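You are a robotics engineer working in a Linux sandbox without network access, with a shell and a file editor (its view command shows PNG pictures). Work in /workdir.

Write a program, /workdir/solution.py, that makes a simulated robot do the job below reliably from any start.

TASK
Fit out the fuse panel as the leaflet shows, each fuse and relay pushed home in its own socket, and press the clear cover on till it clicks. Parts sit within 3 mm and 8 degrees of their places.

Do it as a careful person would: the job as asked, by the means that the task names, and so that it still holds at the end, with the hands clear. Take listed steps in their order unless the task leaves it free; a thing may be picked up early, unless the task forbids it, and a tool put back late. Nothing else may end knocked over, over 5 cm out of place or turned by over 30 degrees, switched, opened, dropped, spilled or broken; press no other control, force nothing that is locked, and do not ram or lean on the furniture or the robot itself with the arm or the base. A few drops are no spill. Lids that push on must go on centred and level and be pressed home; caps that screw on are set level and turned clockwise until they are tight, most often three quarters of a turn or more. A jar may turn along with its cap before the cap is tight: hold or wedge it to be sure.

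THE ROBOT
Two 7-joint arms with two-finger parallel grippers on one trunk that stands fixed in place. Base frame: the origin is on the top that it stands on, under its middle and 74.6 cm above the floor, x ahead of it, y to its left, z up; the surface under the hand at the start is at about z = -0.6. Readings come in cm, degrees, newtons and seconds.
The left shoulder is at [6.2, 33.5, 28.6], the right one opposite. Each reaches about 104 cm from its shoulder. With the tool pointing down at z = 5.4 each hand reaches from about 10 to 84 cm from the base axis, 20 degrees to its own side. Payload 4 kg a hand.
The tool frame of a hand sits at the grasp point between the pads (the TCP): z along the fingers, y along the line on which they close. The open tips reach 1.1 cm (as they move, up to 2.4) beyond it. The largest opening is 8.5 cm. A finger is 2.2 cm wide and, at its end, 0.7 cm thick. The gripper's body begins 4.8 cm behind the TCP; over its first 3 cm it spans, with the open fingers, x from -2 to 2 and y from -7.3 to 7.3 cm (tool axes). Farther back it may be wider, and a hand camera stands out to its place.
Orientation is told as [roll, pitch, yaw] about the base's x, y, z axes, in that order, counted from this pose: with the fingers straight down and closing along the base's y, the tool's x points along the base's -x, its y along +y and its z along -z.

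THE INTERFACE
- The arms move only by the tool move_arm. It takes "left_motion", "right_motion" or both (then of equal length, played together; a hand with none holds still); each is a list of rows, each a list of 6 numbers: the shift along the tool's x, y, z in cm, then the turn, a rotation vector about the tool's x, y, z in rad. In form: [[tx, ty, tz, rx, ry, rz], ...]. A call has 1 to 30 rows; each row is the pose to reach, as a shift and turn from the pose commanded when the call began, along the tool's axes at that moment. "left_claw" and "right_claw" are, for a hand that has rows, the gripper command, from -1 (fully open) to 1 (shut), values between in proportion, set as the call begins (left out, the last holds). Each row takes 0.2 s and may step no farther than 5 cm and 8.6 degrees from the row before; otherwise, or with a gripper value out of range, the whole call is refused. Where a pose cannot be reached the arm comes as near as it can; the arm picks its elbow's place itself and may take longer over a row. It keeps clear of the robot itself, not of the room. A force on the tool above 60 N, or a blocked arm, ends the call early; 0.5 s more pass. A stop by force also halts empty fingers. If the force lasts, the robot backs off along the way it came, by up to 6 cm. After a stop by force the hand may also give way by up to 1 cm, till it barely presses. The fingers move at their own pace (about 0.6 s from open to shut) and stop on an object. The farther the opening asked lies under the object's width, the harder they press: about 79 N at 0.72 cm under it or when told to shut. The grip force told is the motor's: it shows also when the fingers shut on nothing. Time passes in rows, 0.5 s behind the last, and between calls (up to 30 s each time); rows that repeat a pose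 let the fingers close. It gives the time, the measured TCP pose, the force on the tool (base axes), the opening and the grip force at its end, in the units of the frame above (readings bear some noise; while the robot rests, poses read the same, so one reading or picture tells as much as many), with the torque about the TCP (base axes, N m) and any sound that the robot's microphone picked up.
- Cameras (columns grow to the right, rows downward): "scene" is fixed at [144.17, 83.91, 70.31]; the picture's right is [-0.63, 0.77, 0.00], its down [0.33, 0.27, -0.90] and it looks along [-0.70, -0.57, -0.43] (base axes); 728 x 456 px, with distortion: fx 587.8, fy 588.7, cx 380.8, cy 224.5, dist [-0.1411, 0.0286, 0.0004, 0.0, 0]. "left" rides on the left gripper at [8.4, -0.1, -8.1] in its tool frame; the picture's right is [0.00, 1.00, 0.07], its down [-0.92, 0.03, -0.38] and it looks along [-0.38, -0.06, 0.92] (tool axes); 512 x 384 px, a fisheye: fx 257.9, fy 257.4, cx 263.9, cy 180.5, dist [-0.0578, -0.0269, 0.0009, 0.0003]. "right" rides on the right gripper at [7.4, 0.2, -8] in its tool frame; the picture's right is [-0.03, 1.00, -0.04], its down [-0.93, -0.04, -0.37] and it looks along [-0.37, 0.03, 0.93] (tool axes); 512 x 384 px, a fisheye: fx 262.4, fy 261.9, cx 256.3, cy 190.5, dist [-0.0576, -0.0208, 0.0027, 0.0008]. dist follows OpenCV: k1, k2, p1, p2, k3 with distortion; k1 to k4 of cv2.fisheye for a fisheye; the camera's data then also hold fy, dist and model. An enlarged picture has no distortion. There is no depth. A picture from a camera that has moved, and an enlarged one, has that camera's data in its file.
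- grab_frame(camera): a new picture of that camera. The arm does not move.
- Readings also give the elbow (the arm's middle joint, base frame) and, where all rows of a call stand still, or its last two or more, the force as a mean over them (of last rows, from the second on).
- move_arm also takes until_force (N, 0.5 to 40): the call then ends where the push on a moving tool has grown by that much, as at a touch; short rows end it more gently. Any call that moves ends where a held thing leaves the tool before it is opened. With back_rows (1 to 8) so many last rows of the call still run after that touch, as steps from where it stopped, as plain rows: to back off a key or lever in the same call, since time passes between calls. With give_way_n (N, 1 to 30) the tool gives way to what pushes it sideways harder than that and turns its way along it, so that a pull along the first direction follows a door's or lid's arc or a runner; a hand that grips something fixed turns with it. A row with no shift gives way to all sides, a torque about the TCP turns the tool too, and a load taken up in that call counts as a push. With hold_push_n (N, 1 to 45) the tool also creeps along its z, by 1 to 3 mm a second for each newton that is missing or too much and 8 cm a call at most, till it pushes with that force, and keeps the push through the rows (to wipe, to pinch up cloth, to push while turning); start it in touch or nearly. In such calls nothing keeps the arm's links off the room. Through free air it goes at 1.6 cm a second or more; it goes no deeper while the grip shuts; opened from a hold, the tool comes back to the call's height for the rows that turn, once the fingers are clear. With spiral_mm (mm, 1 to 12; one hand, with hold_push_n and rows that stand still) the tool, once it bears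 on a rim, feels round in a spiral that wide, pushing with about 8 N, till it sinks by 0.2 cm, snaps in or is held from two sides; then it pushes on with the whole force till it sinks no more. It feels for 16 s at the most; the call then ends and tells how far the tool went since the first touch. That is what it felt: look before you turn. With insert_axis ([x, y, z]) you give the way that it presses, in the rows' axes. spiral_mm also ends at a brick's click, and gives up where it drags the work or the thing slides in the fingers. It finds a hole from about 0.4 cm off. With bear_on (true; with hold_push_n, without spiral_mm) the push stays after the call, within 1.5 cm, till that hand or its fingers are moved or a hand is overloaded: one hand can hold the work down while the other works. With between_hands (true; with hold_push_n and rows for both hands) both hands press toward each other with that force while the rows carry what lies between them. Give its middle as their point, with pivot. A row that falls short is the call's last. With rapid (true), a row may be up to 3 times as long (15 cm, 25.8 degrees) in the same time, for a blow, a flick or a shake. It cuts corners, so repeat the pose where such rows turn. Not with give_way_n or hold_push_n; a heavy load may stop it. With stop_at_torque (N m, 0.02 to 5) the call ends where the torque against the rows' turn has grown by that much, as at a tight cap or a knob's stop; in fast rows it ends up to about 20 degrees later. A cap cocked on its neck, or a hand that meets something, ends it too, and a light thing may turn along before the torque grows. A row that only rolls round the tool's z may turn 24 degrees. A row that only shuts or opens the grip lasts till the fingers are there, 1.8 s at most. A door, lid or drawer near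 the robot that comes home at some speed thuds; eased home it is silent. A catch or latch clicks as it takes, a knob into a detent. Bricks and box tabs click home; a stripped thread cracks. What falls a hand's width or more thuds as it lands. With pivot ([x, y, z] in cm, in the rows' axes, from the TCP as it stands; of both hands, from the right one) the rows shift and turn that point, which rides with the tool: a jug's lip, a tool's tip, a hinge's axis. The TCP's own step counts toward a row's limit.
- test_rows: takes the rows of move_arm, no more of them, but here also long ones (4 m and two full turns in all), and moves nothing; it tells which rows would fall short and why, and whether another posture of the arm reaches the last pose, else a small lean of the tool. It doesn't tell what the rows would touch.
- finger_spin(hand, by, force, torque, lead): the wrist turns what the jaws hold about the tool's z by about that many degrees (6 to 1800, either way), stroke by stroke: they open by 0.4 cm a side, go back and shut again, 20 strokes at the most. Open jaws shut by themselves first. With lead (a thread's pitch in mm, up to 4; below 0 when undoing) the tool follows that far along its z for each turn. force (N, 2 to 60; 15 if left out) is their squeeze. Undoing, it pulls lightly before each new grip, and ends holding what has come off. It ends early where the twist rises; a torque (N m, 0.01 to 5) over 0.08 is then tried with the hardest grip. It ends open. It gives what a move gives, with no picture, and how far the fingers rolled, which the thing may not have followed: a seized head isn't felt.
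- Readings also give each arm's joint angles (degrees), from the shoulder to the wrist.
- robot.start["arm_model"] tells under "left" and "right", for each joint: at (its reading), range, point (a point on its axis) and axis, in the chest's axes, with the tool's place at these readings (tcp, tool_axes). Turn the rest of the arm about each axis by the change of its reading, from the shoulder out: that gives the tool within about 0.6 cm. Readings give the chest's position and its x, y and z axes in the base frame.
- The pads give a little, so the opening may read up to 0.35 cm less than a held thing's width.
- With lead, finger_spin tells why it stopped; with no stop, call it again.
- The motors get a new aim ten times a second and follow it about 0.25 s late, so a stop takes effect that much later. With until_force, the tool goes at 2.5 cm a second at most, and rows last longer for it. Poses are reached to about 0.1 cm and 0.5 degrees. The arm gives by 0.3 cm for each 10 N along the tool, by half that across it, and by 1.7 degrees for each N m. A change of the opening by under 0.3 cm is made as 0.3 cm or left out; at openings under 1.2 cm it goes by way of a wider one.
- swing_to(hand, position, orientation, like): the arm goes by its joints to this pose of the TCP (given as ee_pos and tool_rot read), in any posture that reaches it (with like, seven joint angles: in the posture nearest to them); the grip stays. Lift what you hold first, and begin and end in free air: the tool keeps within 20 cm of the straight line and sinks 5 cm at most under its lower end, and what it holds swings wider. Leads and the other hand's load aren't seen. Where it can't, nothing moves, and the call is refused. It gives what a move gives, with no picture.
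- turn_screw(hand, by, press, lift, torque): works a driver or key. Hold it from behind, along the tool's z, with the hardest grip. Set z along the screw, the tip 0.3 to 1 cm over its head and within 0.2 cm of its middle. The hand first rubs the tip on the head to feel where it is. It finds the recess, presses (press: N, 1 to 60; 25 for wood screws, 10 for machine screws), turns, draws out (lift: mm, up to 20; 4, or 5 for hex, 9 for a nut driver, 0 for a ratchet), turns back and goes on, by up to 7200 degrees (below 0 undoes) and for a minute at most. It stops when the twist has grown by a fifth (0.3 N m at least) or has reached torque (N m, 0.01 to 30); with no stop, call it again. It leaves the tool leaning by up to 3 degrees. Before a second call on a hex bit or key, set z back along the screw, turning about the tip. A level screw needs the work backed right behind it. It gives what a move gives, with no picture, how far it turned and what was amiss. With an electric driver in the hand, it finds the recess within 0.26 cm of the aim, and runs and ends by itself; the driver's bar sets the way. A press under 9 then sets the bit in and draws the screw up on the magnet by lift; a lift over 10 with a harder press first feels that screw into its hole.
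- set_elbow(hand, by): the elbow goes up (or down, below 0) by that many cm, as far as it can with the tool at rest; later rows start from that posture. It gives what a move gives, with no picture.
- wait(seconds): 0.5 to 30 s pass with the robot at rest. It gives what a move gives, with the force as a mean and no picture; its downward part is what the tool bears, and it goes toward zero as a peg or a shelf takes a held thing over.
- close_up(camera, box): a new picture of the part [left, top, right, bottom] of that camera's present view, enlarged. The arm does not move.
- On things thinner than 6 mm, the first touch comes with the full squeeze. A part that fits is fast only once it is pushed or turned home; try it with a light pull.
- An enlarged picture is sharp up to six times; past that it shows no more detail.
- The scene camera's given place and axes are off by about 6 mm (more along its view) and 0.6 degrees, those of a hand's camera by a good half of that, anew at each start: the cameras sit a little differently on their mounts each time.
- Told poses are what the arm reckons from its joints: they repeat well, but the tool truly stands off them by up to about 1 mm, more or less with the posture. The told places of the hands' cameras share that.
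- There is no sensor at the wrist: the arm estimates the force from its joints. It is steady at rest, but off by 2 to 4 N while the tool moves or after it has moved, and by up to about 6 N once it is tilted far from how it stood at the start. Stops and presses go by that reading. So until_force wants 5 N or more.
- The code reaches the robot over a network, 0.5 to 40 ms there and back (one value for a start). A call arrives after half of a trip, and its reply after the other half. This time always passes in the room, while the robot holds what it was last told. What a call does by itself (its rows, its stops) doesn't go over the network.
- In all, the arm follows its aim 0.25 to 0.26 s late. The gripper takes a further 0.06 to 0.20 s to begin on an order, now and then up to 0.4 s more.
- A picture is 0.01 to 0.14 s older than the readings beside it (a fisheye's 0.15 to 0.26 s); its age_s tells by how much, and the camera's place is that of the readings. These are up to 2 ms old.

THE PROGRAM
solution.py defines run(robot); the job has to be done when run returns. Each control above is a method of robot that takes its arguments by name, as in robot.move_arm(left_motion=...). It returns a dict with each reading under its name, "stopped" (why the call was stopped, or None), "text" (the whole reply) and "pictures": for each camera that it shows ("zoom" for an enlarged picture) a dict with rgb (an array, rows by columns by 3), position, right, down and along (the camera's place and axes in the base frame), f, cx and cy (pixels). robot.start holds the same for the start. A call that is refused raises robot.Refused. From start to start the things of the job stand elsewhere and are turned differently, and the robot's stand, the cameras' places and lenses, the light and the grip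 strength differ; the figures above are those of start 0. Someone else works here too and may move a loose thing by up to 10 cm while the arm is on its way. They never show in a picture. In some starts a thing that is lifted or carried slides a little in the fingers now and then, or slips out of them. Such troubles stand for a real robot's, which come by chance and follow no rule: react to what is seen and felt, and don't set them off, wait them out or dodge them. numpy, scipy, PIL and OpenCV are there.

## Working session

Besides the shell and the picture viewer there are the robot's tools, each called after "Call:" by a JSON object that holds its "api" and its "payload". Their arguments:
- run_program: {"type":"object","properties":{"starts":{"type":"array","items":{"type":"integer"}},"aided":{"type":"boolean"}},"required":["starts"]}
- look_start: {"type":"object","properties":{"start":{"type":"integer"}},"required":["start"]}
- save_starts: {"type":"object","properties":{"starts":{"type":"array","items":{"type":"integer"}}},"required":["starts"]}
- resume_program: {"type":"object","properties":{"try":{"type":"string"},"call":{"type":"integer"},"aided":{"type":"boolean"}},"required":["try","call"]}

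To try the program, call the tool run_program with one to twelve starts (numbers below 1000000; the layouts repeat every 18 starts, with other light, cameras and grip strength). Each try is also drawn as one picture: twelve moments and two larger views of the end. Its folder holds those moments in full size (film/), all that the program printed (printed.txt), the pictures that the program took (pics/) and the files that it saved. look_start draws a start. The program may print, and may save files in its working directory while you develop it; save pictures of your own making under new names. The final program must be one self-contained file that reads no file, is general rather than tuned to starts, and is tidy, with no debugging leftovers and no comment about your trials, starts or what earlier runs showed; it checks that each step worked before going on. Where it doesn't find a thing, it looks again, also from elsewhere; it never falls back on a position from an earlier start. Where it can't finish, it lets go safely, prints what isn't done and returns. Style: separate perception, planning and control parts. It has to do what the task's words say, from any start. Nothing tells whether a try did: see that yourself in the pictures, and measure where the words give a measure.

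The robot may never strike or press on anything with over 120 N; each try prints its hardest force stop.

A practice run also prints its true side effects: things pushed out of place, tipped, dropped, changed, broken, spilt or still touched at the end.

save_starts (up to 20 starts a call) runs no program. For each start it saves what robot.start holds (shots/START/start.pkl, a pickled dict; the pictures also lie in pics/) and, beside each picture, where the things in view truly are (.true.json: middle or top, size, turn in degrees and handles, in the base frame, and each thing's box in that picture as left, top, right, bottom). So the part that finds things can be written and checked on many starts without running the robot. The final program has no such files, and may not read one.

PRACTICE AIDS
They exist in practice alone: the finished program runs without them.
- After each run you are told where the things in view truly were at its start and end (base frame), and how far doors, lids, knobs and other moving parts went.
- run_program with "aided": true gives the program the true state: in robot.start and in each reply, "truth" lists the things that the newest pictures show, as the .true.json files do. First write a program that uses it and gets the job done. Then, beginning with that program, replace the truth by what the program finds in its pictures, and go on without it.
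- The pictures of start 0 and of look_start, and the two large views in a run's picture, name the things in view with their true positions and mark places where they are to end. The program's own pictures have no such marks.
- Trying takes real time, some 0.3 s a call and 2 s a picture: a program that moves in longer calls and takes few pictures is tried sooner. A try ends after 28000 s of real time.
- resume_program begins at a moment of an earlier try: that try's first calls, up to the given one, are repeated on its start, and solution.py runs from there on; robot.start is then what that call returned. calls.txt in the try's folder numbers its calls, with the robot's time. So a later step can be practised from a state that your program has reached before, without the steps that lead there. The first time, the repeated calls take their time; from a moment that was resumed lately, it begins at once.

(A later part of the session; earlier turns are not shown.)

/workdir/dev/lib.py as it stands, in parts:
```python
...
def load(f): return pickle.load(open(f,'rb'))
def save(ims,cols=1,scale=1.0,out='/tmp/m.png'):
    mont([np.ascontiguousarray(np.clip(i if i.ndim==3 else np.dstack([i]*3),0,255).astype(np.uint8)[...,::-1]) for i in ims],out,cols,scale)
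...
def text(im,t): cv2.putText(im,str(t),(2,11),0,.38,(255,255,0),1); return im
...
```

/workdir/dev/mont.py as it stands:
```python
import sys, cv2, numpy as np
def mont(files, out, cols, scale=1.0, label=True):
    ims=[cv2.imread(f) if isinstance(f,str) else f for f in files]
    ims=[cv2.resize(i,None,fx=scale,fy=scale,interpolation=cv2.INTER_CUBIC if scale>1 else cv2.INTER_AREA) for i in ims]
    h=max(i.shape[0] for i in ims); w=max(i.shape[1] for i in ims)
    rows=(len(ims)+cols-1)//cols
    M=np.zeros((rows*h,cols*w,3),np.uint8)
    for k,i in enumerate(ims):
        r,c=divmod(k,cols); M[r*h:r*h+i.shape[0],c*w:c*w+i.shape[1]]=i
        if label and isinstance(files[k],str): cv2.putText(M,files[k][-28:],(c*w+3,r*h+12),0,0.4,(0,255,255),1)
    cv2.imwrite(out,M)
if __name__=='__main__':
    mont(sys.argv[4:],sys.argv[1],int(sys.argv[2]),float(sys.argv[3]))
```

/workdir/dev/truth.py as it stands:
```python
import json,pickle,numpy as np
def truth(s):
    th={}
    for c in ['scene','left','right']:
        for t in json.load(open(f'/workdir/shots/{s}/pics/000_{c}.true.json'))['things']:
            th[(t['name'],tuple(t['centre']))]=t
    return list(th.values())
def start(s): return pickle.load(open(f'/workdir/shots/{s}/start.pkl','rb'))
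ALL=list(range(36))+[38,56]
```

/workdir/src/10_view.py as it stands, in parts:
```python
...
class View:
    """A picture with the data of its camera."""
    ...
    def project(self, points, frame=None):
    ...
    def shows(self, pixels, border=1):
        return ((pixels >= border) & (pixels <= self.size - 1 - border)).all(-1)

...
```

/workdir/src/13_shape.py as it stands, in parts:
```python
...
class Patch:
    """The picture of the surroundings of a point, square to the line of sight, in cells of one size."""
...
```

Call:
{"api": "run_program", "payload": {"starts": [100,101,102,103,104,105,106,107,108,109,110,111]}}

```text
start 100: the program ran to its end; ended at 3254 s after 2176 calls; force stops 0; side effects: none; picture: runs/027_start100/film.png
truly, at the start (base frame, cm): fifty amp blade fuse middle [62.6, 64.2, -0.5], turned -85.0 degrees; twenty amp blade fuse middle [82.1, 53.8, -0.5], turned -127.0 degrees; thirty amp blade fuse middle [58.8, 16.7, -0.5], turned 157.0 degrees; sixty amp blade fuse middle [55.7, 47.4, -0.5], turned -93.0 degrees; forty amp blade fuse middle [79.9, 62.1, -0.5], turned 36.0 degrees; twenty amp blade fuse middle [67.9, 40.7, -0.5], turned 46.0 degrees; thirty amp blade fuse middle [91.9, 27.1, -0.5], turned -170.0 degrees; forty amp blade fuse middle [88.5, 33.1, -0.5], turned -74.0 degrees; twenty amp blade fuse middle [83.4, 27.1, -0.5], turned -175.0 degrees; fifty amp blade fuse middle [59.4, 52.2, -0.5], turned -22.0 degrees; thirty amp blade fuse middle [70.1, 21.1, -0.5], turned 123.0 degrees; sixty amp blade fuse middle [37.0, 36.5, -0.5], turned -75.0 degrees; pump relay middle [14.7, 23.2, 0.2], turned 9.0 degrees; fan relay middle [42.8, 39.9, 0.2], turned 148.0 degrees; horn relay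 middle [64.6, 13.6, 0.2], turned 47.0 degrees; fan relay middle [50.8, 21.2, 1.0], turned -142.0 degrees
truly, at the end (base frame, cm): fifty amp blade fuse middle [54.3, 24.1, 2.8], turned 42.0 degrees; twenty amp blade fuse middle [65.0, 33.8, 2.8], turned 42.0 degrees; thirty amp blade fuse middle [58.6, 28.0, 2.8], turned -138.0 degrees; sixty amp blade fuse middle [60.8, 29.9, 2.8], turned -138.0 degrees; forty amp blade fuse middle [62.9, 31.9, 2.8], turned 42.0 degrees; twenty amp blade fuse middle [55.8, 31.1, 2.8], turned -138.0 degrees; thirty amp blade fuse middle [51.5, 27.2, 2.8], turned 42.0 degrees; forty amp blade fuse middle [53.7, 29.1, 2.8], turned -138.0 degrees; twenty amp blade fuse middle [56.5, 26.0, 2.8], turned 42.0 degrees; fifty amp blade fuse middle [58.0, 33.0, 2.8], turned 42.0 degrees; thirty amp blade fuse middle [60.1, 35.0, 2.8], turned 42.0 degrees; sixty amp blade fuse middle [62.3, 36.9, 2.8], turned -138.0 degrees; pump relay middle [48.8, 31.0, 3.0], turned -138.0 degrees; fan relay middle [52.1, 34.0, 3.0], turned -138.0 degrees; horn relay middle [55.4, 37.0, 3.0], turned 42.0 degrees; fan relay middle [58.7, 40.0, 3.0], turned -138.0 degrees
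pump: it lies a little differently
pump: it has slipped out of the fingers
pump: it lies a little differently
pump: it lies a little differently
pump: the fingers did not close on it
fan: it did not find its socket
fan: the fingers did not close on it
fan: the fingers did not close on it
20 A: it lies a little differently
20 A: the fingers did not close on it
20 A: it lies a little differently
20 A: it has slipped out of the fingers
20 A: the fingers did not close on it
20 A: it has slipped out of the fingers
30 A: the fingers did not close on it
30 A: it lies a little differently
30 A: the fingers did not close on it
30 A: the fingers did not close on it
30 A: it has slipped out of the fingers
30 A: the fingers did not close on it
40 A: the fingers did not close on it
40 A: the fingers did not close on it
40 A: the fingers did not close on it
40 A: the fingers did not close on it
40 A: it has slipped out of the fingers
50 A: the fingers did not close on it
50 A: the fingers did not close on it
50 A: the fingers did not close on it
60 A: the fingers did not close on it
60 A: the fingers did not close on it
60 A: it lies a little differently
cover: it does not look as expected
All relays and fuses are home, and the cover is on.

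start 101: the program ran to its end; ended at 1477 s after 1070 calls; force stops 0; side effects: none; picture: runs/027_start101/film.png
truly, at the start (base frame, cm): fifty amp blade fuse middle [21.7, -19.8, 0.4], turned 128.0 degrees; twenty amp blade fuse middle [68.8, 9.9, 0.4], turned -125.0 degrees; thirty amp blade fuse middle [39.3, 20.6, 0.4], turned -151.0 degrees; sixty amp blade fuse middle [29.8, 19.5, 0.4], turned 27.0 degrees; forty amp blade fuse middle [40.2, -15.2, 0.4], turned 22.0 degrees; twenty amp blade fuse middle [33.1, -16.6, 0.4], turned -139.0 degrees; thirty amp blade fuse middle [29.2, -13.5, 0.4], turned 51.0 degrees; forty amp blade fuse middle [26.8, -9.3, 0.4], turned 86.0 degrees; twenty amp blade fuse middle [14.1, 6.5, 0.4], turned 92.0 degrees; fifty amp blade fuse middle [49.8, -17.6, 0.4], turned 114.0 degrees; thirty amp blade fuse middle [16.9, -1.1, 0.4], turned 62.0 degrees; sixty amp blade fuse middle [47.9, 16.0, 0.4], turned 80.0 degrees; pump relay middle [84.9, -7.1, 1.1], turned 126.0 degrees; fan relay middle [62.8, 12.2, 1.1], turned 107.0 degrees; horn relay middle [61.0, -17.4, 1.1], turned -166.0 degrees; fan relay middle [76.1, -0.1, 1.1], turned -57.0 degrees
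truly, at the end (base frame, cm): fifty amp blade fuse middle [51.4, -0.9, 3.7], turned 177.0 degrees; twenty amp blade fuse middle [54.4, -1.1, 3.7], turned 177.0 degrees; thirty amp blade fuse middle [60.2, -1.4, 3.8], turned 177.0 degrees; sixty amp blade fuse middle [45.5, -0.6, 3.7], turned 177.0 degrees; forty amp blade fuse middle [57.3, -1.3, 3.8], turned 177.0 degrees; twenty amp blade fuse middle [57.6, 2.9, 3.7], turned 177.0 degrees; thirty amp blade fuse middle [48.5, -0.7, 3.7], turned 177.0 degrees; forty amp blade fuse middle [48.7, 3.5, 3.7], turned 177.0 degrees; twenty amp blade fuse middle [45.8, 3.7, 3.7], turned 177.0 degrees; fifty amp blade fuse middle [60.5, 2.8, 3.7], turned 177.0 degrees; thirty amp blade fuse middle [54.6, 3.1, 3.7], turned 177.0 degrees; sixty amp blade fuse middle [51.7, 3.3, 3.7], turned 177.0 degrees; pump relay middle [59.4, -6.1, 4.0], turned 177.0 degrees; fan relay middle [45.8, -5.3, 4.0], turned 177.0 degrees; horn relay middle [50.4, -5.6, 4.0], turned 177.0 degrees; fan relay middle [54.9, -5.8, 4.1], turned 177.0 degrees
All relays and fuses are home, and the cover is on.

start 102: the program ran to its end; ended at 1631 s after 1044 calls; force stops 0; side effects: none; picture: runs/027_start102/film.png
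truly, at the start (base frame, cm): fifty amp blade fuse middle [50.8, -21.8, -0.6], turned -142.0 degrees; twenty amp blade fuse middle [17.8, 7.8, -0.6], turned 15.0 degrees; thirty amp blade fuse middle [40.9, -12.5, -0.6], turned 40.0 degrees; sixty amp blade fuse middle [25.9, -24.8, -0.6], turned 177.0 degrees; forty amp blade fuse middle [9.2, -10.9, -0.6], turned -130.0 degrees; twenty amp blade fuse middle [44.6, 21.8, -0.6], turned -80.0 degrees; thirty amp blade fuse middle [45.6, 4.2, -0.6], turned 166.0 degrees; forty amp blade fuse middle [15.8, -10.6, -0.6], turned 82.0 degrees; twenty amp blade fuse middle [41.6, -1.4, -0.6], turned -110.0 degrees; fifty amp blade fuse middle [40.0, -23.8, -0.6], turned 7.0 degrees; thirty amp blade fuse middle [34.1, -2.4, -0.6], turned -106.0 degrees; sixty amp blade fuse middle [34.3, -22.8, -0.6], turned -87.0 degrees; pump relay middle [55.5, 46.5, 0.1], turned -161.0 degrees; fan relay middle [43.6, 51.8, 0.1], turned 11.0 degrees; horn relay middle [18.0, 19.8, 0.1], turned 13.0 degrees; fan relay middle [23.2, 50.1, 0.1], turned 91.0 degrees
truly, at the end (base frame, cm): fifty amp blade fuse middle [30.6, 11.6, 2.6], turned -93.0 degrees; twenty amp blade fuse middle [30.8, 14.4, 2.6], turned -93.0 degrees; thirty amp blade fuse middle [26.7, 14.6, 2.6], turned -93.0 degrees; sixty amp blade fuse middle [26.6, 11.8, 2.6], turned -93.0 degrees; forty amp blade fuse middle [30.9, 17.2, 2.6], turned -93.0 degrees; twenty amp blade fuse middle [26.3, 6.2, 2.6], turned -93.0 degrees; thirty amp blade fuse middle [30.4, 8.8, 2.6], turned -93.0 degrees; forty amp blade fuse middle [26.4, 9.0, 2.6], turned -93.0 degrees; twenty amp blade fuse middle [26.9, 17.4, 2.6], turned -93.0 degrees; fifty amp blade fuse middle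 [27.0, 20.2, 2.6], turned -93.0 degrees; thirty amp blade fuse middle [31.1, 20.0, 2.6], turned -93.0 degrees; sixty amp blade fuse middle [30.3, 6.0, 2.6], turned -93.0 degrees; pump relay middle [35.5, 19.2, 2.8], turned 87.0 degrees; fan relay middle [34.8, 6.3, 2.9], turned 87.0 degrees; horn relay middle [35.0, 10.6, 2.8], turned -93.0 degrees; fan relay middle [35.3, 14.9, 2.8], turned -93.0 degrees
pump: the fingers did not close on it
pump: it cannot be brought there as it is held
Not laid down: it cannot be brought there as it is held
pump: it has slipped out of the fingers
fan: it has slipped out of the fingers
All relays and fuses are home, and the cover is on.

start 103: the program ran to its end; ended at 1456 s after 1006 calls; force stops 1, the hardest at 60 N; side effects: none; picture: runs/027_start103/film.png
truly, at the start (base frame, cm): fifty amp blade fuse middle [59.8, 45.2, -0.4], turned -115.0 degrees; twenty amp blade fuse middle [71.0, 36.9, -0.4], turned -84.0 degrees; thirty amp blade fuse middle [70.4, 68.6, -0.4], turned 119.0 degrees; sixty amp blade fuse middle [78.3, 47.3, -0.4], turned 102.0 degrees; forty amp blade fuse middle [57.9, 61.4, -0.4], turned 91.0 degrees; twenty amp blade fuse middle [60.7, 24.6, -0.4], turned 36.0 degrees; thirty amp blade fuse middle [38.0, 40.7, -0.4], turned -93.0 degrees; forty amp blade fuse middle [60.8, 66.9, -0.4], turned 104.0 degrees; twenty amp blade fuse middle [81.0, 42.6, -0.4], turned 45.0 degrees; fifty amp blade fuse middle [54.1, 53.7, -0.4], turned -100.0 degrees; thirty amp blade fuse middle [74.0, 43.7, -0.4], turned 128.0 degrees; sixty amp blade fuse middle [45.9, 50.4, -0.4], turned -13.0 degrees; pump relay middle [32.5, 35.3, 0.3], turned 46.0 degrees; fan relay middle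 [37.7, 26.3, 0.3], turned 117.0 degrees; horn relay middle [23.8, 10.0, 0.3], turned 36.0 degrees; fan relay middle [14.6, 13.8, 0.3], turned -119.0 degrees
truly, at the end (base frame, cm): fifty amp blade fuse middle [51.7, 36.2, 2.8], turned 47.0 degrees; twenty amp blade fuse middle [49.7, 34.1, 2.8], turned 47.0 degrees; thirty amp blade fuse middle [53.6, 38.3, 2.8], turned 47.0 degrees; sixty amp blade fuse middle [54.6, 33.5, 2.8], turned 47.0 degrees; forty amp blade fuse middle [56.6, 35.5, 2.8], turned -133.0 degrees; twenty amp blade fuse middle [50.8, 29.3, 2.8], turned -133.0 degrees; thirty amp blade fuse middle [45.8, 30.0, 2.9], turned 47.0 degrees; forty amp blade fuse middle [47.8, 32.0, 2.8], turned 47.0 degrees; twenty amp blade fuse middle [58.5, 37.6, 2.8], turned -133.0 degrees; fifty amp blade fuse middle [48.8, 27.2, 2.8], turned -133.0 degrees; thirty amp blade fuse middle [52.7, 31.4, 2.8], turned 47.0 degrees; sixty amp blade fuse middle [55.5, 40.4, 2.8], turned 47.0 degrees; pump relay middle [42.9, 33.5, 3.0], turned 47.0 degrees; fan relay middle [51.8, 43.1, 3.1], turned 47.0 degrees; horn relay middle [48.8, 39.9, 3.0], turned 47.0 degrees; fan relay middle [45.9, 36.7, 3.1], turned 47.0 degrees
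horn: it lies a little differently
horn: it lies a little differently
20 A: the fingers did not close on it
All relays and fuses are home, and the cover is on.

start 104: the program ran to its end; ended at 1379 s after 910 calls; force stops 0; side effects: none; picture: runs/027_start104/film.png
truly, at the start (base frame, cm): fifty amp blade fuse middle [14.5, -2.6, 0.3], turned 152.0 degrees; twenty amp blade fuse middle [51.3, 13.7, 0.3], turned 9.0 degrees; thirty amp blade fuse middle [18.6, 15.2, 0.3], turned -41.0 degrees; sixty amp blade fuse middle [39.1, 1.0, 0.3], turned -93.0 degrees; forty amp blade fuse middle [29.2, -15.4, 0.3], turned -11.0 degrees; twenty amp blade fuse middle [40.8, -4.5, 0.9], turned 175.0 degrees; thirty amp blade fuse middle [41.9, 16.8, 0.3], turned 79.0 degrees; forty amp blade fuse middle [28.9, -10.3, 0.3], turned -108.0 degrees; twenty amp blade fuse middle [38.1, 5.7, 0.3], turned -3.0 degrees; fifty amp blade fuse middle [14.2, 6.5, 0.3], turned 117.0 degrees; thirty amp blade fuse middle [39.6, 10.9, 0.3], turned 73.0 degrees; sixty amp blade fuse middle [20.6, 0.6, 0.3], turned -167.0 degrees; pump relay middle [38.3, -12.0, 1.0], turned -10.0 degrees; fan relay middle [70.5, -8.2, 1.0], turned 163.0 degrees; horn relay middle [86.9, -29.0, 1.0], turned -95.0 degrees; fan relay middle [80.0, -23.5, 1.0], turned -164.0 degrees
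truly, at the end (base frame, cm): fifty amp blade fuse middle [59.9, 2.8, 3.4], turned 175.0 degrees; twenty amp blade fuse middle [57.2, 3.0, 3.4], turned 175.0 degrees; thirty amp blade fuse middle [54.4, 3.2, 3.4], turned 175.0 degrees; sixty amp blade fuse middle [51.6, 3.4, 3.4], turned 175.0 degrees; forty amp blade fuse middle [56.8, -1.0, 3.4], turned 175.0 degrees; twenty amp blade fuse middle [46.0, 3.9, 3.4], turned 175.0 degrees; thirty amp blade fuse middle [59.6, -1.2, 3.4], turned 175.0 degrees; forty amp blade fuse middle [48.8, 3.7, 3.4], turned 175.0 degrees; twenty amp blade fuse middle [54.1, -0.8, 3.4], turned 175.0 degrees; fifty amp blade fuse middle [51.3, -0.5, 3.4], turned 175.0 degrees; thirty amp blade fuse middle [48.5, -0.3, 3.4], turned 175.0 degrees; sixty amp blade fuse middle [45.7, -0.1, 3.4], turned 175.0 degrees; pump relay middle [58.7, -5.6, 3.7], turned 176.0 degrees; fan relay middle [45.9, -4.6, 3.6], turned 175.0 degrees; horn relay middle [50.2, -4.9, 3.7], turned 175.0 degrees; fan relay middle [54.5, -5.3, 3.7], turned 175.0 degrees
All relays and fuses are home, and the cover is on.

start 105: the program ran to its end; ended at 1606 s after 1112 calls; force stops 0; side effects: none; picture: runs/027_start105/film.png
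truly, at the start (base frame, cm): fifty amp blade fuse middle [24.7, -17.4, -0.5], turned -161.0 degrees; twenty amp blade fuse middle [16.2, -16.5, -0.5], turned 121.0 degrees; thirty amp blade fuse middle [39.1, -16.0, -0.5], turned -3.0 degrees; sixty amp blade fuse middle [32.1, -14.0, -0.5], turned -80.0 degrees; forty amp blade fuse middle [47.5, 14.6, -0.5], turned 156.0 degrees; twenty amp blade fuse middle [54.9, 10.5, -0.5], turned 44.0 degrees; thirty amp blade fuse middle [38.8, -0.9, 0.3], turned -3.0 degrees; forty amp blade fuse middle [25.7, -10.8, -0.5], turned 100.0 degrees; twenty amp blade fuse middle [33.1, 5.4, 1.3], turned 175.0 degrees; fifty amp blade fuse middle [24.4, 13.5, -0.5], turned -170.0 degrees; thirty amp blade fuse middle [14.6, 2.7, -0.5], turned -131.0 degrees; sixty amp blade fuse middle [47.9, 21.4, -0.5], turned -139.0 degrees; pump relay middle [49.0, -16.6, 0.3], turned 104.0 degrees; fan relay middle [78.4, -31.2, 0.3], turned -92.0 degrees; horn relay middle [63.2, 12.9, 0.3], turned 112.0 degrees; fan relay middle [67.8, -7.3, 0.3], turned 145.0 degrees
truly, at the end (base frame, cm): fifty amp blade fuse middle [58.5, 2.4, 2.9], turned 177.0 degrees; twenty amp blade fuse middle [55.5, 2.6, 2.9], turned 177.0 degrees; thirty amp blade fuse middle [52.6, 2.7, 2.9], turned 177.0 degrees; sixty amp blade fuse middle [49.7, 2.9, 2.9], turned 177.0 degrees; forty amp blade fuse middle [55.3, -1.7, 2.9], turned 177.0 degrees; twenty amp blade fuse middle [52.4, -1.5, 3.0], turned 177.0 degrees; thirty amp blade fuse middle [46.5, -1.2, 2.9], turned -3.0 degrees; forty amp blade fuse middle [46.7, 3.0, 2.9], turned 177.0 degrees; twenty amp blade fuse middle [43.8, 3.2, 2.9], turned 177.0 degrees; fifty amp blade fuse middle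 [49.4, -1.3, 2.9], turned 177.0 degrees; thirty amp blade fuse middle [58.3, -1.8, 2.9], turned 177.0 degrees; sixty amp blade fuse middle [43.6, -1.0, 2.9], turned 177.0 degrees; pump relay middle [57.4, -6.5, 3.1], turned 177.0 degrees; fan relay middle [52.9, -6.2, 3.1], turned 177.0 degrees; horn relay middle [48.4, -6.0, 3.1], turned 177.0 degrees; fan relay middle [43.9, -5.8, 3.1], turned 177.0 degrees
All relays and fuses are home, and the cover is on.

start 106: the program ran to its end; ended at 1964 s after 1389 calls; force stops 0; side effects: none; picture: runs/027_start106/film.png
truly, at the start (base frame, cm): fifty amp blade fuse middle [54.0, 8.5, 0.0], turned -80.0 degrees; twenty amp blade fuse middle [22.1, -9.9, 0.0], turned -100.0 degrees; thirty amp blade fuse middle [40.0, -6.2, 0.0], turned -169.0 degrees; sixty amp blade fuse middle [24.8, 16.8, 0.0], turned -123.0 degrees; forty amp blade fuse middle [29.6, -23.1, 0.0], turned 16.0 degrees; twenty amp blade fuse middle [33.6, -17.8, 0.0], turned -26.0 degrees; thirty amp blade fuse middle [51.1, -12.6, 1.5], turned 84.0 degrees; forty amp blade fuse middle [46.1, -19.5, 0.0], turned -100.0 degrees; twenty amp blade fuse middle [64.1, -18.9, 0.0], turned -176.0 degrees; fifty amp blade fuse middle [21.2, -21.1, 0.0], turned 104.0 degrees; thirty amp blade fuse middle [38.4, 15.1, 0.0], turned 30.0 degrees; sixty amp blade fuse middle [57.6, -22.1, 0.0], turned 151.0 degrees; pump relay middle [60.9, 4.8, 0.7], turned -65.0 degrees; fan relay middle [67.7, -5.1, 1.2], turned -6.0 degrees; horn relay middle [74.5, -2.0, 0.7], turned -67.0 degrees; fan relay middle [80.7, -6.4, 0.7], turned 124.0 degrees
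truly, at the end (base frame, cm): fifty amp blade fuse middle [62.5, -1.9, 3.2], turned 174.0 degrees; twenty amp blade fuse middle [56.6, -5.3, 3.2], turned 174.0 degrees; thirty amp blade fuse middle [62.1, -5.9, 3.2], turned 174.0 degrees; sixty amp blade fuse middle [54.2, -1.1, 3.2], turned 174.0 degrees; forty amp blade fuse middle [59.3, -5.6, 3.2], turned 174.0 degrees; twenty amp blade fuse middle [48.7, -0.5, 3.2], turned 174.0 degrees; thirty amp blade fuse middle [51.1, -12.6, 1.5], turned 84.0 degrees; forty amp blade fuse middle [51.4, -0.8, 3.2], turned 174.0 degrees; twenty amp blade fuse middle [59.7, -1.6, 3.2], turned 174.0 degrees; fifty amp blade fuse middle [53.8, -5.0, 3.2], turned 174.0 degrees; thirty amp blade fuse middle [57.0, -1.3, 3.2], turned 174.0 degrees; sixty amp blade fuse middle [48.3, -4.5, 3.2], turned 174.0 degrees; pump relay middle [61.1, -10.2, 3.4], turned 174.0 degrees; fan relay middle [48.4, -9.0, 3.4], turned 174.0 degrees; horn relay middle [52.6, -9.4, 3.5], turned 174.0 degrees; fan relay middle [56.9, -9.8, 3.4], turned 174.0 degrees
fan: it does not look as expected
30 A: it is nowhere to be seen
30 A: it is nowhere to be seen
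30 A: it is nowhere to be seen
30 A: it is nowhere to be seen
30 A: it is nowhere to be seen
30 A: it is nowhere to be seen
30 A: it is nowhere to be seen
30 A: it is nowhere to be seen
30 A: it is nowhere to be seen
30 A: it is nowhere to be seen
30 A: it is nowhere to be seen
30 A: it is nowhere to be seen
Not fitted: 30 A, cover

start 107: the program ran to its end; ended at 1472 s after 992 calls; force stops 0; side effects: none; picture: runs/027_start107/film.png
truly, at the start (base frame, cm): fifty amp blade fuse middle [36.9, -9.3, -0.4], turned 56.0 degrees; twenty amp blade fuse middle [30.6, -11.2, -0.4], turned -52.0 degrees; thirty amp blade fuse middle [45.6, -9.8, -0.4], turned -157.0 degrees; sixty amp blade fuse middle [33.2, 19.5, -0.4], turned -100.0 degrees; forty amp blade fuse middle [33.7, -2.8, 0.1], turned -174.0 degrees; twenty amp blade fuse middle [50.4, -9.4, -0.4], turned -48.0 degrees; thirty amp blade fuse middle [23.9, -11.7, -0.4], turned -53.0 degrees; forty amp blade fuse middle [21.6, 19.4, -0.4], turned 180.0 degrees; twenty amp blade fuse middle [22.6, 24.9, -0.4], turned 169.0 degrees; fifty amp blade fuse middle [9.9, 1.4, -0.4], turned 89.0 degrees; thirty amp blade fuse middle [40.3, 22.7, -0.4], turned 50.0 degrees; sixty amp blade fuse middle [10.2, -7.5, -0.4], turned -89.0 degrees; pump relay middle [49.2, 16.6, 0.3], turned -54.0 degrees; fan relay middle [58.3, -10.7, 0.3], turned 84.0 degrees; horn relay middle [82.1, 1.5, 0.3], turned 7.0 degrees; fan relay middle [74.6, 4.5, 0.3], turned -111.0 degrees
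truly, at the end (base frame, cm): fifty amp blade fuse middle [51.9, 8.8, 2.8], turned -174.0 degrees; twenty amp blade fuse middle [46.7, 4.2, 2.8], turned -174.0 degrees; thirty amp blade fuse middle [46.3, 8.2, 2.8], turned -174.0 degrees; sixty amp blade fuse middle [43.5, 7.9, 2.8], turned 6.0 degrees; forty amp blade fuse middle [49.5, 4.5, 2.8], turned -174.0 degrees; twenty amp blade fuse middle [37.9, 7.3, 2.8], turned -174.0 degrees; thirty amp blade fuse middle [41.1, 3.6, 2.8], turned -174.0 degrees; forty amp blade fuse middle [40.7, 7.7, 2.8], turned 6.0 degrees; twenty amp blade fuse middle [49.1, 8.5, 2.8], turned -174.0 degrees; fifty amp blade fuse middle [43.9, 3.9, 2.8], turned -174.0 degrees; thirty amp blade fuse middle [52.3, 4.8, 2.9], turned -174.0 degrees; sixty amp blade fuse middle [38.3, 3.3, 2.8], turned -174.0 degrees; pump relay middle [52.2, 0.3, 3.1], turned -174.0 degrees; fan relay middle [47.9, -0.2, 3.1], turned -174.0 degrees; horn relay middle [43.6, -0.6, 3.1], turned -174.0 degrees; fan relay middle [39.3, -1.1, 3.1], turned -174.0 degrees
pump: the fingers did not close on it
20 A: it has slipped out of the fingers
30 A: it has slipped out of the fingers
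All relays and fuses are home, and the cover is on.

start 108: the program ran to its end; ended at 1316 s after 925 calls; force stops 0; side effects: none; picture: runs/027_start108/film.png
truly, at the start (base frame, cm): fifty amp blade fuse middle [41.0, -7.0, 0.4], turned 175.0 degrees; twenty amp blade fuse middle [46.9, -16.7, -0.2], turned 38.0 degrees; thirty amp blade fuse middle [34.1, -12.1, -0.2], turned 167.0 degrees; sixty amp blade fuse middle [38.8, 23.2, -0.2], turned 137.0 degrees; forty amp blade fuse middle [58.9, 12.5, -0.2], turned 127.0 degrees; twenty amp blade fuse middle [16.0, 8.4, -0.2], turned -143.0 degrees; thirty amp blade fuse middle [17.1, -1.4, -0.2], turned -173.0 degrees; forty amp blade fuse middle [40.5, -16.8, -0.2], turned 6.0 degrees; twenty amp blade fuse middle [20.2, -9.7, -0.2], turned 76.0 degrees; fifty amp blade fuse middle [25.8, -20.5, -0.2], turned -54.0 degrees; thirty amp blade fuse middle [11.6, 0.5, -0.2], turned -28.0 degrees; sixty amp blade fuse middle [39.6, 15.6, -0.2], turned -105.0 degrees; pump relay middle [57.7, -17.6, 0.5], turned 36.0 degrees; fan relay middle [80.4, -24.5, 0.5], turned -41.0 degrees; horn relay middle [52.4, -10.1, 1.1], turned -102.0 degrees; fan relay middle [65.9, -19.9, 0.5], turned 150.0 degrees
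truly, at the end (base frame, cm): fifty amp blade fuse middle [52.3, -1.3, 3.1], turned 175.0 degrees; twenty amp blade fuse middle [55.2, -1.5, 3.1], turned 175.0 degrees; thirty amp blade fuse middle [55.5, 2.6, 3.1], turned 175.0 degrees; sixty amp blade fuse middle [52.7, 2.9, 3.1], turned 175.0 degrees; forty amp blade fuse middle [58.0, -1.8, 3.1], turned 175.0 degrees; twenty amp blade fuse middle [46.9, 3.4, 3.1], turned 175.0 degrees; thirty amp blade fuse middle [60.9, -2.0, 3.1], turned 175.0 degrees; forty amp blade fuse middle [49.8, 3.1, 3.1], turned 175.0 degrees; twenty amp blade fuse middle [58.4, 2.4, 3.1], turned 175.0 degrees; fifty amp blade fuse middle [61.3, 2.1, 3.1], turned 175.0 degrees; thirty amp blade fuse middle [49.4, -1.0, 3.1], turned 175.0 degrees; sixty amp blade fuse middle [46.5, -0.8, 3.1], turned 175.0 degrees; pump relay middle [59.9, -6.6, 3.3], turned 175.0 degrees; fan relay middle [55.5, -6.2, 3.3], turned 175.0 degrees; horn relay middle [51.1, -5.8, 3.3], turned 175.0 degrees; fan relay middle [46.7, -5.4, 3.4], turned 175.0 degrees
All relays and fuses are home, and the cover is on.

start 109: the program ran to its end; ended at 1447 s after 1055 calls; force stops 2, the hardest at 60 N; side effects: none; picture: runs/027_start109/film.png
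truly, at the start (base frame, cm): fifty amp blade fuse middle [64.5, 60.5, -0.3], turned 138.0 degrees; twenty amp blade fuse middle [66.1, 27.7, -0.1], turned -66.0 degrees; thirty amp blade fuse middle [62.1, 15.0, -0.3], turned -80.0 degrees; sixty amp blade fuse middle [57.2, 46.8, -0.3], turned -12.0 degrees; forty amp blade fuse middle [51.3, 45.4, -0.3], turned 50.0 degrees; twenty amp blade fuse middle [72.2, 61.0, -0.3], turned 42.0 degrees; thirty amp blade fuse middle [37.8, 35.7, -0.3], turned 47.0 degrees; forty amp blade fuse middle [84.1, 54.0, -0.3], turned -2.0 degrees; twenty amp blade fuse middle [43.1, 21.7, 0.4], turned -139.0 degrees; fifty amp blade fuse middle [62.2, 54.4, -0.3], turned 17.0 degrees; thirty amp blade fuse middle [51.5, 12.0, -0.3], turned -85.0 degrees; sixty amp blade fuse middle [46.2, 42.5, -0.3], turned -5.0 degrees; pump relay middle [20.2, 3.6, 0.4], turned -141.0 degrees; fan relay middle [31.3, 30.9, 0.4], turned -33.0 degrees; horn relay middle [12.1, 23.1, 0.4], turned -148.0 degrees; fan relay middle [19.4, 24.2, 0.4], turned -95.0 degrees
truly, at the end (base frame, cm): fifty amp blade fuse middle [54.0, 28.6, 2.9], turned 40.0 degrees; twenty amp blade fuse middle [60.8, 29.1, 2.9], turned -140.0 degrees; thirty amp blade fuse middle [47.6, 23.2, 2.9], turned 40.0 degrees; sixty amp blade fuse middle [56.6, 25.5, 2.9], turned 40.0 degrees; forty amp blade fuse middle [49.7, 25.0, 2.9], turned 40.0 degrees; twenty amp blade fuse middle [52.3, 21.9, 2.9], turned -140.0 degrees; thirty amp blade fuse middle [56.1, 30.4, 2.9], turned 40.0 degrees; forty amp blade fuse middle [58.7, 27.3, 2.9], turned -140.0 degrees; twenty amp blade fuse middle [51.9, 26.8, 2.9], turned 40.0 degrees; fifty amp blade fuse middle [50.2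, 20.1, 2.9], turned -140.0 degrees; thirty amp blade fuse middle [54.4, 23.7, 2.9], turned 40.0 degrees; sixty amp blade fuse middle [58.2, 32.2, 2.9], turned -140.0 degrees; pump relay middle [45.1, 26.9, 3.1], turned 40.0 degrees; fan relay middle [54.9, 35.2, 3.2], turned 40.0 degrees; horn relay middle [51.6, 32.5, 3.2], turned 41.0 degrees; fan relay middle [48.4, 29.7, 3.2], turned 40.0 degrees
fan: it lies a little differently
fan: it lies a little differently
All relays and fuses are home, and the cover is on.

start 110: the program ran to its end; ended at 1732 s after 1264 calls; force stops 0; side effects: none; picture: runs/027_start110/film.png
truly, at the start (base frame, cm): fifty amp blade fuse middle [70.5, 62.7, -0.5], turned 111.0 degrees; twenty amp blade fuse middle [94.8, 48.0, -0.5], turned 109.0 degrees; thirty amp blade fuse middle [49.3, 43.2, -0.5], turned -37.0 degrees; sixty amp blade fuse middle [72.7, 19.2, -0.5], turned 128.0 degrees; forty amp blade fuse middle [60.6, 46.4, -0.5], turned 85.0 degrees; twenty amp blade fuse middle [86.6, 27.0, -0.5], turned -10.0 degrees; thirty amp blade fuse middle [89.7, 36.0, -0.5], turned -54.0 degrees; forty amp blade fuse middle [81.3, 62.9, -0.5], turned -171.0 degrees; twenty amp blade fuse middle [71.6, 55.9, -0.5], turned 52.0 degrees; fifty amp blade fuse middle [76.5, 33.7, 0.2], turned 38.0 degrees; thirty amp blade fuse middle [90.7, 55.6, -0.5], turned 34.0 degrees; sixty amp blade fuse middle [98.0, 32.4, -0.5], turned -160.0 degrees; pump relay middle [43.1, 25.5, 0.3], turned 166.0 degrees; fan relay middle [20.6, 29.9, 0.3], turned -139.0 degrees; horn relay middle [68.0, 21.9, 0.3], turned 94.0 degrees; fan relay middle [29.2, 12.4, 0.3], turned -147.0 degrees
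truly, at the end (base frame, cm): fifty amp blade fuse middle [59.6, 23.6, 2.8], turned -142.0 degrees; twenty amp blade fuse middle [61.6, 30.5, 2.9], turned -142.0 degrees; thirty amp blade fuse middle [57.0, 26.8, 2.8], turned 38.0 degrees; sixty amp blade fuse middle [66.5, 29.0, 2.8], turned -142.0 degrees; forty amp blade fuse middle [68.8, 30.8, 2.8], turned -142.0 degrees; twenty amp blade fuse middle [71.1, 32.6, 2.8], turned -142.0 degrees; thirty amp blade fuse middle [64.2, 27.2, 2.8], turned -142.0 degrees; forty amp blade fuse middle [59.3, 28.7, 2.8], turned -142.0 degrees; twenty amp blade fuse middle [61.9, 25.4, 2.8], turned -142.0 degrees; fifty amp blade fuse middle [63.9, 32.3, 2.9], turned -142.0 degrees; thirty amp blade fuse middle [66.2, 34.1, 2.8], turned -142.0 degrees; sixty amp blade fuse middle [68.5, 35.9, 2.8], turned -142.0 degrees; pump relay middle [54.6, 30.9, 3.2], turned -142.0 degrees; fan relay middle [58.1, 33.7, 3.1], turned -142.0 degrees; horn relay middle [61.6, 36.4, 3.2], turned -142.0 degrees; fan relay middle [65.1, 39.2, 3.1], turned -142.0 degrees
horn: the fingers did not close on it
60 A: it did not find its socket
All relays and fuses are home, and the cover is on.

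start 111: the program ran to its end; ended at 1610 s after 1046 calls; force stops 0; side effects: none; picture: runs/027_start111/film.png
truly, at the start (base frame, cm): fifty amp blade fuse middle [11.1, -16.2, -0.4], turned -134.0 degrees; twenty amp blade fuse middle [30.1, -11.4, -0.4], turned 104.0 degrees; thirty amp blade fuse middle [34.9, -7.5, -0.1], turned -142.0 degrees; sixty amp blade fuse middle [16.7, 15.6, -0.4], turned 128.0 degrees; forty amp blade fuse middle [39.9, 14.8, -0.4], turned 17.0 degrees; twenty amp blade fuse middle [33.4, 27.3, -0.4], turned -112.0 degrees; thirty amp blade fuse middle [9.7, -9.4, -0.4], turned -59.0 degrees; forty amp blade fuse middle [33.4, 14.0, -0.4], turned -94.0 degrees; twenty amp blade fuse middle [8.1, 10.3, -0.4], turned 130.0 degrees; fifty amp blade fuse middle [14.9, -10.0, -0.4], turned 100.0 degrees; thirty amp blade fuse middle [21.1, -15.1, -0.4], turned 14.0 degrees; sixty amp blade fuse middle [45.0, -14.0, -0.4], turned -144.0 degrees; pump relay middle [65.0, 3.6, 0.3], turned 125.0 degrees; fan relay middle [73.4, -25.4, 0.3], turned 87.0 degrees; horn relay middle [80.3, 2.5, 0.3], turned 172.0 degrees; fan relay middle [73.6, -19.3, 0.3], turned 168.0 degrees
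truly, at the end (base frame, cm): fifty amp blade fuse middle [53.7, 5.7, 2.9], turned -180.0 degrees; twenty amp blade fuse middle [50.8, 5.6, 2.9], turned -180.0 degrees; thirty amp blade fuse middle [42.2, 1.4, 2.9], turned -180.0 degrees; sixty amp blade fuse middle [39.3, 1.4, 2.9], turned 0.0 degrees; forty amp blade fuse middle [42.2, 5.5, 2.9], turned 0.0 degrees; twenty amp blade fuse middle [48.0, 1.5, 2.9], turned -180.0 degrees; thirty amp blade fuse middle [47.9, 5.6, 2.9], turned -180.0 degrees; forty amp blade fuse middle [50.8, 1.5, 2.9], turned -180.0 degrees; twenty amp blade fuse middle [39.3, 5.5, 2.9], turned 0.0 degrees; fifty amp blade fuse middle [45.1, 1.5, 2.8], turned -180.0 degrees; thirty amp blade fuse middle [53.7, 1.5, 2.9], turned -180.0 degrees; sixty amp blade fuse middle [45.0, 5.6, 2.9], turned 0.0 degrees; pump relay middle [53.2, -3.1, 3.1], turned -180.0 degrees; fan relay middle [39.9, -3.2, 3.1], turned -180.0 degrees; horn relay middle [44.3, -3.2, 3.1], turned -180.0 degrees; fan relay middle [48.8, -3.2, 3.1], turned -180.0 degrees
Trying another way: no free way for the arm
20 A: no free way for the arm
20 A: the fingers did not close on it
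All relays and fuses are home, and the cover is on.
```

```bash
cd /workdir && ls runs/027_start106/ runs/027_start106/film; ls runs/027_start106/pics | wc -l; cat dev/lib.py | head -60
```

```text
runs/027_start106/:
calls.txt
film
film.png
pics
printed.txt
solution.py

runs/027_start106/film:
00_0s.png
01_58s.png
02_150s.png
03_221s.png
04_316s.png
05_480s.png
06_660s.png
07_1007s.png
08_1182s.png
09_1385s.png
10_1705s.png
11_1964s.png
678
import glob as _g, sys, pickle, json, time, os
sys.path.insert(0,'/workdir/dev')
for _f in sorted(_g.glob('/workdir/src/*.py')): exec(compile(open(_f).read(),_f,'exec'))
from truth import truth, start, ALL
from mont import mont
np.set_printoptions(precision=3,suppress=True,linewidth=200)
def load(f): return pickle.load(open(f,'rb'))
def save(ims,cols=1,scale=1.0,out='/tmp/m.png'):
    mont([np.ascontiguousarray(np.clip(i if i.ndim==3 else np.dstack([i]*3),0,255).astype(np.uint8)[...,::-1]) for i in ims],out,cols,scale)
if os.path.exists('/tmp/m.png'): os.remove('/tmp/m.png')
def unpack(d):
    v=View.__new__(View); v.__dict__.update(d); v.rgb=cv2.imdecode(d['rgb'],1); return v
def data(s):
    D=load(sorted(_g.glob(f'/workdir/runs/*_start{s}/data.pkl'))[-1]); D['views']=[(t,c,unpack(v),a) for t,c,v,a in D['views']]; return D
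SETS=[18,1,20,3,4,5,6,7,8,27,10,15,16]
def caldata(s):
    D=data(s); p,m=load(f'/workdir/dev/cal_{s}.pkl'); p=Panel(*p); C={c:Camera() for c in m}
    for t,c,v,a in D['views']: v.camera=C[c]; C[c].mount=m[c]; v.arms=a; v.tag=t
    for c in C: C[c].palette=Palette([x[2] for x in D['views'] if x[0]=='cal' and x[1]==c],p)
    return p,[x[2] for x in D['views']]
KIND=dict(twenty='20 A',thirty='30 A',forty='40 A',fifty='50 A',sixty='60 A',pump='pump',fan='fan',horn='horn')
def kind_of(t): return KIND[t['name'].split()[0]]
def draw(v,shape,F,c=None,r=3.5,n=160):
    c=F[:3,3] if c is None else c
    P=Patch(v,c,n//2,r/(n//2)); im=P.rgb.copy(); w=shape.edge_weights(shape.edges,transform(inverse(F),[v.position]))
    for u in P.cells(transform(F,shape.edges[w>0,0])-c)+n//2: cv2.circle(im,(int(u[0]+.5),int(u[1]+.5)),0,(255,0,255),1)
    return im
def versus(shape,F,t):
    c=transform(F,[[0,0,-shape.stroke/2]])[0]; tilt=np.degrees(np.arccos(np.clip(F[2,2],-1,1)))
    return c-t['centre'],tilt-t['tilt']
def unpack2(d):
    v=View.__new__(View); v.__dict__.update(d); v.rgb=cv2.imdecode(d['rgb'],1); v.camera=Camera(); v.camera.mount=d['camera'][0]
    v.camera.palette=Palette.__new__(Palette); v.camera.palette.__dict__.update(d['camera'][1]); return v
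class Rec: pass
def recs(run,tag):
    for f in sorted(_g.glob(f'/workdir/runs/{run}/v*_{tag}.pkl')):
        r=Rec(); r.__dict__.update(load(f)); r.n=int(os.path.basename(f)[1:5]); r.run=f.split('/')[-2]; r.views=[unpack2(v) for v in r.views]; r.panel=Panel(*r.panel)
        if hasattr(r,'thing'):
            k,h,F=r.thing; r.thing=Cover(r.panel.scale) if k=='cover' else Part(k,r.panel.scale,h); r.thing.frame=F
        yield r
def rec(run,tag,n): return next(r for r in recs(run,tag) if r.n>=n)
def text(im,t): cv2.putText(im,str(t),(2,11),0,.38,(255,255,0),1); return im
class FakeRobot:
    def __init__(s,n): s.start=start(n)
def mk(k,h,F,scale):
    t=Cover(scale) if k=='cover' else Part(k,scale,h); t.frame=F; t.quality=.7; return t
def world(run,n=None):
    """The workplace as known after stock taking, or at the first record from call n on."""
    s=int(run.split('start')[1]); w=Workplace(FakeRobot(s if s in ALL else s%18)); S=load(f'/workdir/runs/{run}/stock.pkl'); r=rec(run,'survey',0); w.views=r.views
    p=w.panel=Panel(*S['panel']); w.labels=S['labels']; w.loose=[mk(k,h,F,p.scale) for k,h,F,q in S['loose']]
    w.floor=[Box.between(np.eye(4),(-200,-200,-20),(200,200,p.bench+.05))]; w._map_fixtures(r.views,w.loose)
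    if n:
        r=rec(run,'*',n); w.loose=[mk(k,h,F,p.scale) for k,h,F,l in r.known if l]
        w.placed={min(range(17),key=lambda i:norm(p.socket(i)[:2,3]-F[:2,3])):mk(k,h,F,p.scale) for k,h,F,l in r.known if not l}
    A={a.side:a for a in w.arms}; w.arms=[A[side] for side,j in r.joints]
    for side,j in r.joints: A[side].joints=j; A[side].tool=A[side].aim=A[side].kinematics.forward(j)[0]
    w.arm=w.arms[0]; return w
def topmap(w,centre=None,half=60,cell=.25):
    p=w.panel; c=p.centre if centre is None else centre; s=np.arange(-half,half,cell); G=sheet(pose(position=[c[0],c[1],p.bench]),s,-s); M=[]
    for v in w.views:
```

View /workdir/runs/027_start106/film.png

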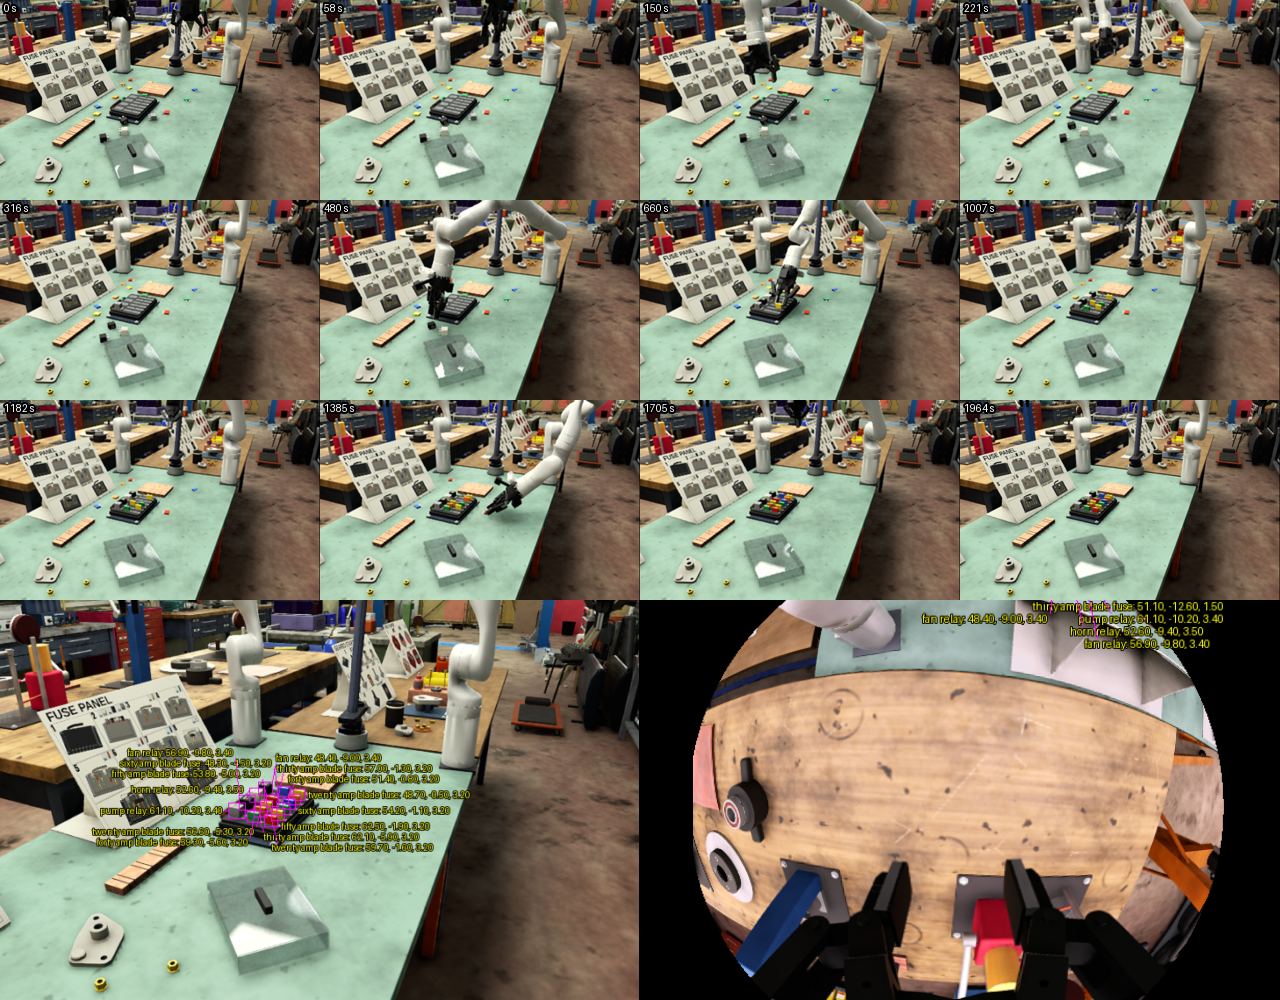

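```bash
cd /workdir && ls runs/027_start106/pics | head -8; cat runs/027_start106/pics/$(ls runs/027_start106/pics | grep json | sed -n 6p) | head -c 600; cat > dev/t71.py <<'E'
exec(open('/workdir/dev/lib.py').read())
run=sys.argv[1]; c=np.array(eval(sys.argv[2]),float); ims=[]
lo,hi=(int(sys.argv[3]),int(sys.argv[4])) if len(sys.argv)>3 else (0,9999)
for f in sorted(_g.glob(f'/workdir/runs/{run}/pics/*.json'),key=lambda f:int(os.path.basename(f).split('_')[0])):
    if 'true' in f or not lo<=int(os.path.basename(f).split('_')[0])<=hi: continue
    d=json.load(open(f)); 
    if 'position' not in d: continue
    d['rgb']=cv2.imread(f[:-5]+'.png')[...,::-1]; v=View(d)
    if v.shows(v.project(c),10):
        P=Patch(v,c,80,4/80); ims.append(text(P.rgb.copy(),os.path.basename(f)[:-5]))
    if len(ims)>=18: break
save(ims,6)
E
python dev/t71.py 027_start106 "[51.1,-12.6,1.5]"
```

```text
000_left.json
000_left.png
000_right.json
000_right.png
000_scene.json
000_scene.png
005_zoom.json
005_zoom.png
{"position": [55.44, -13.4, 39.9], "right": [-0.6704, -0.7252, -0.1572], "down": [-0.6962, 0.5415, 0.4712], "along": [-0.2565, 0.4253, -0.8679], "f": 581.2, "cx": 258.3, "cy": 521.7, "age_s": 0.23}
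```

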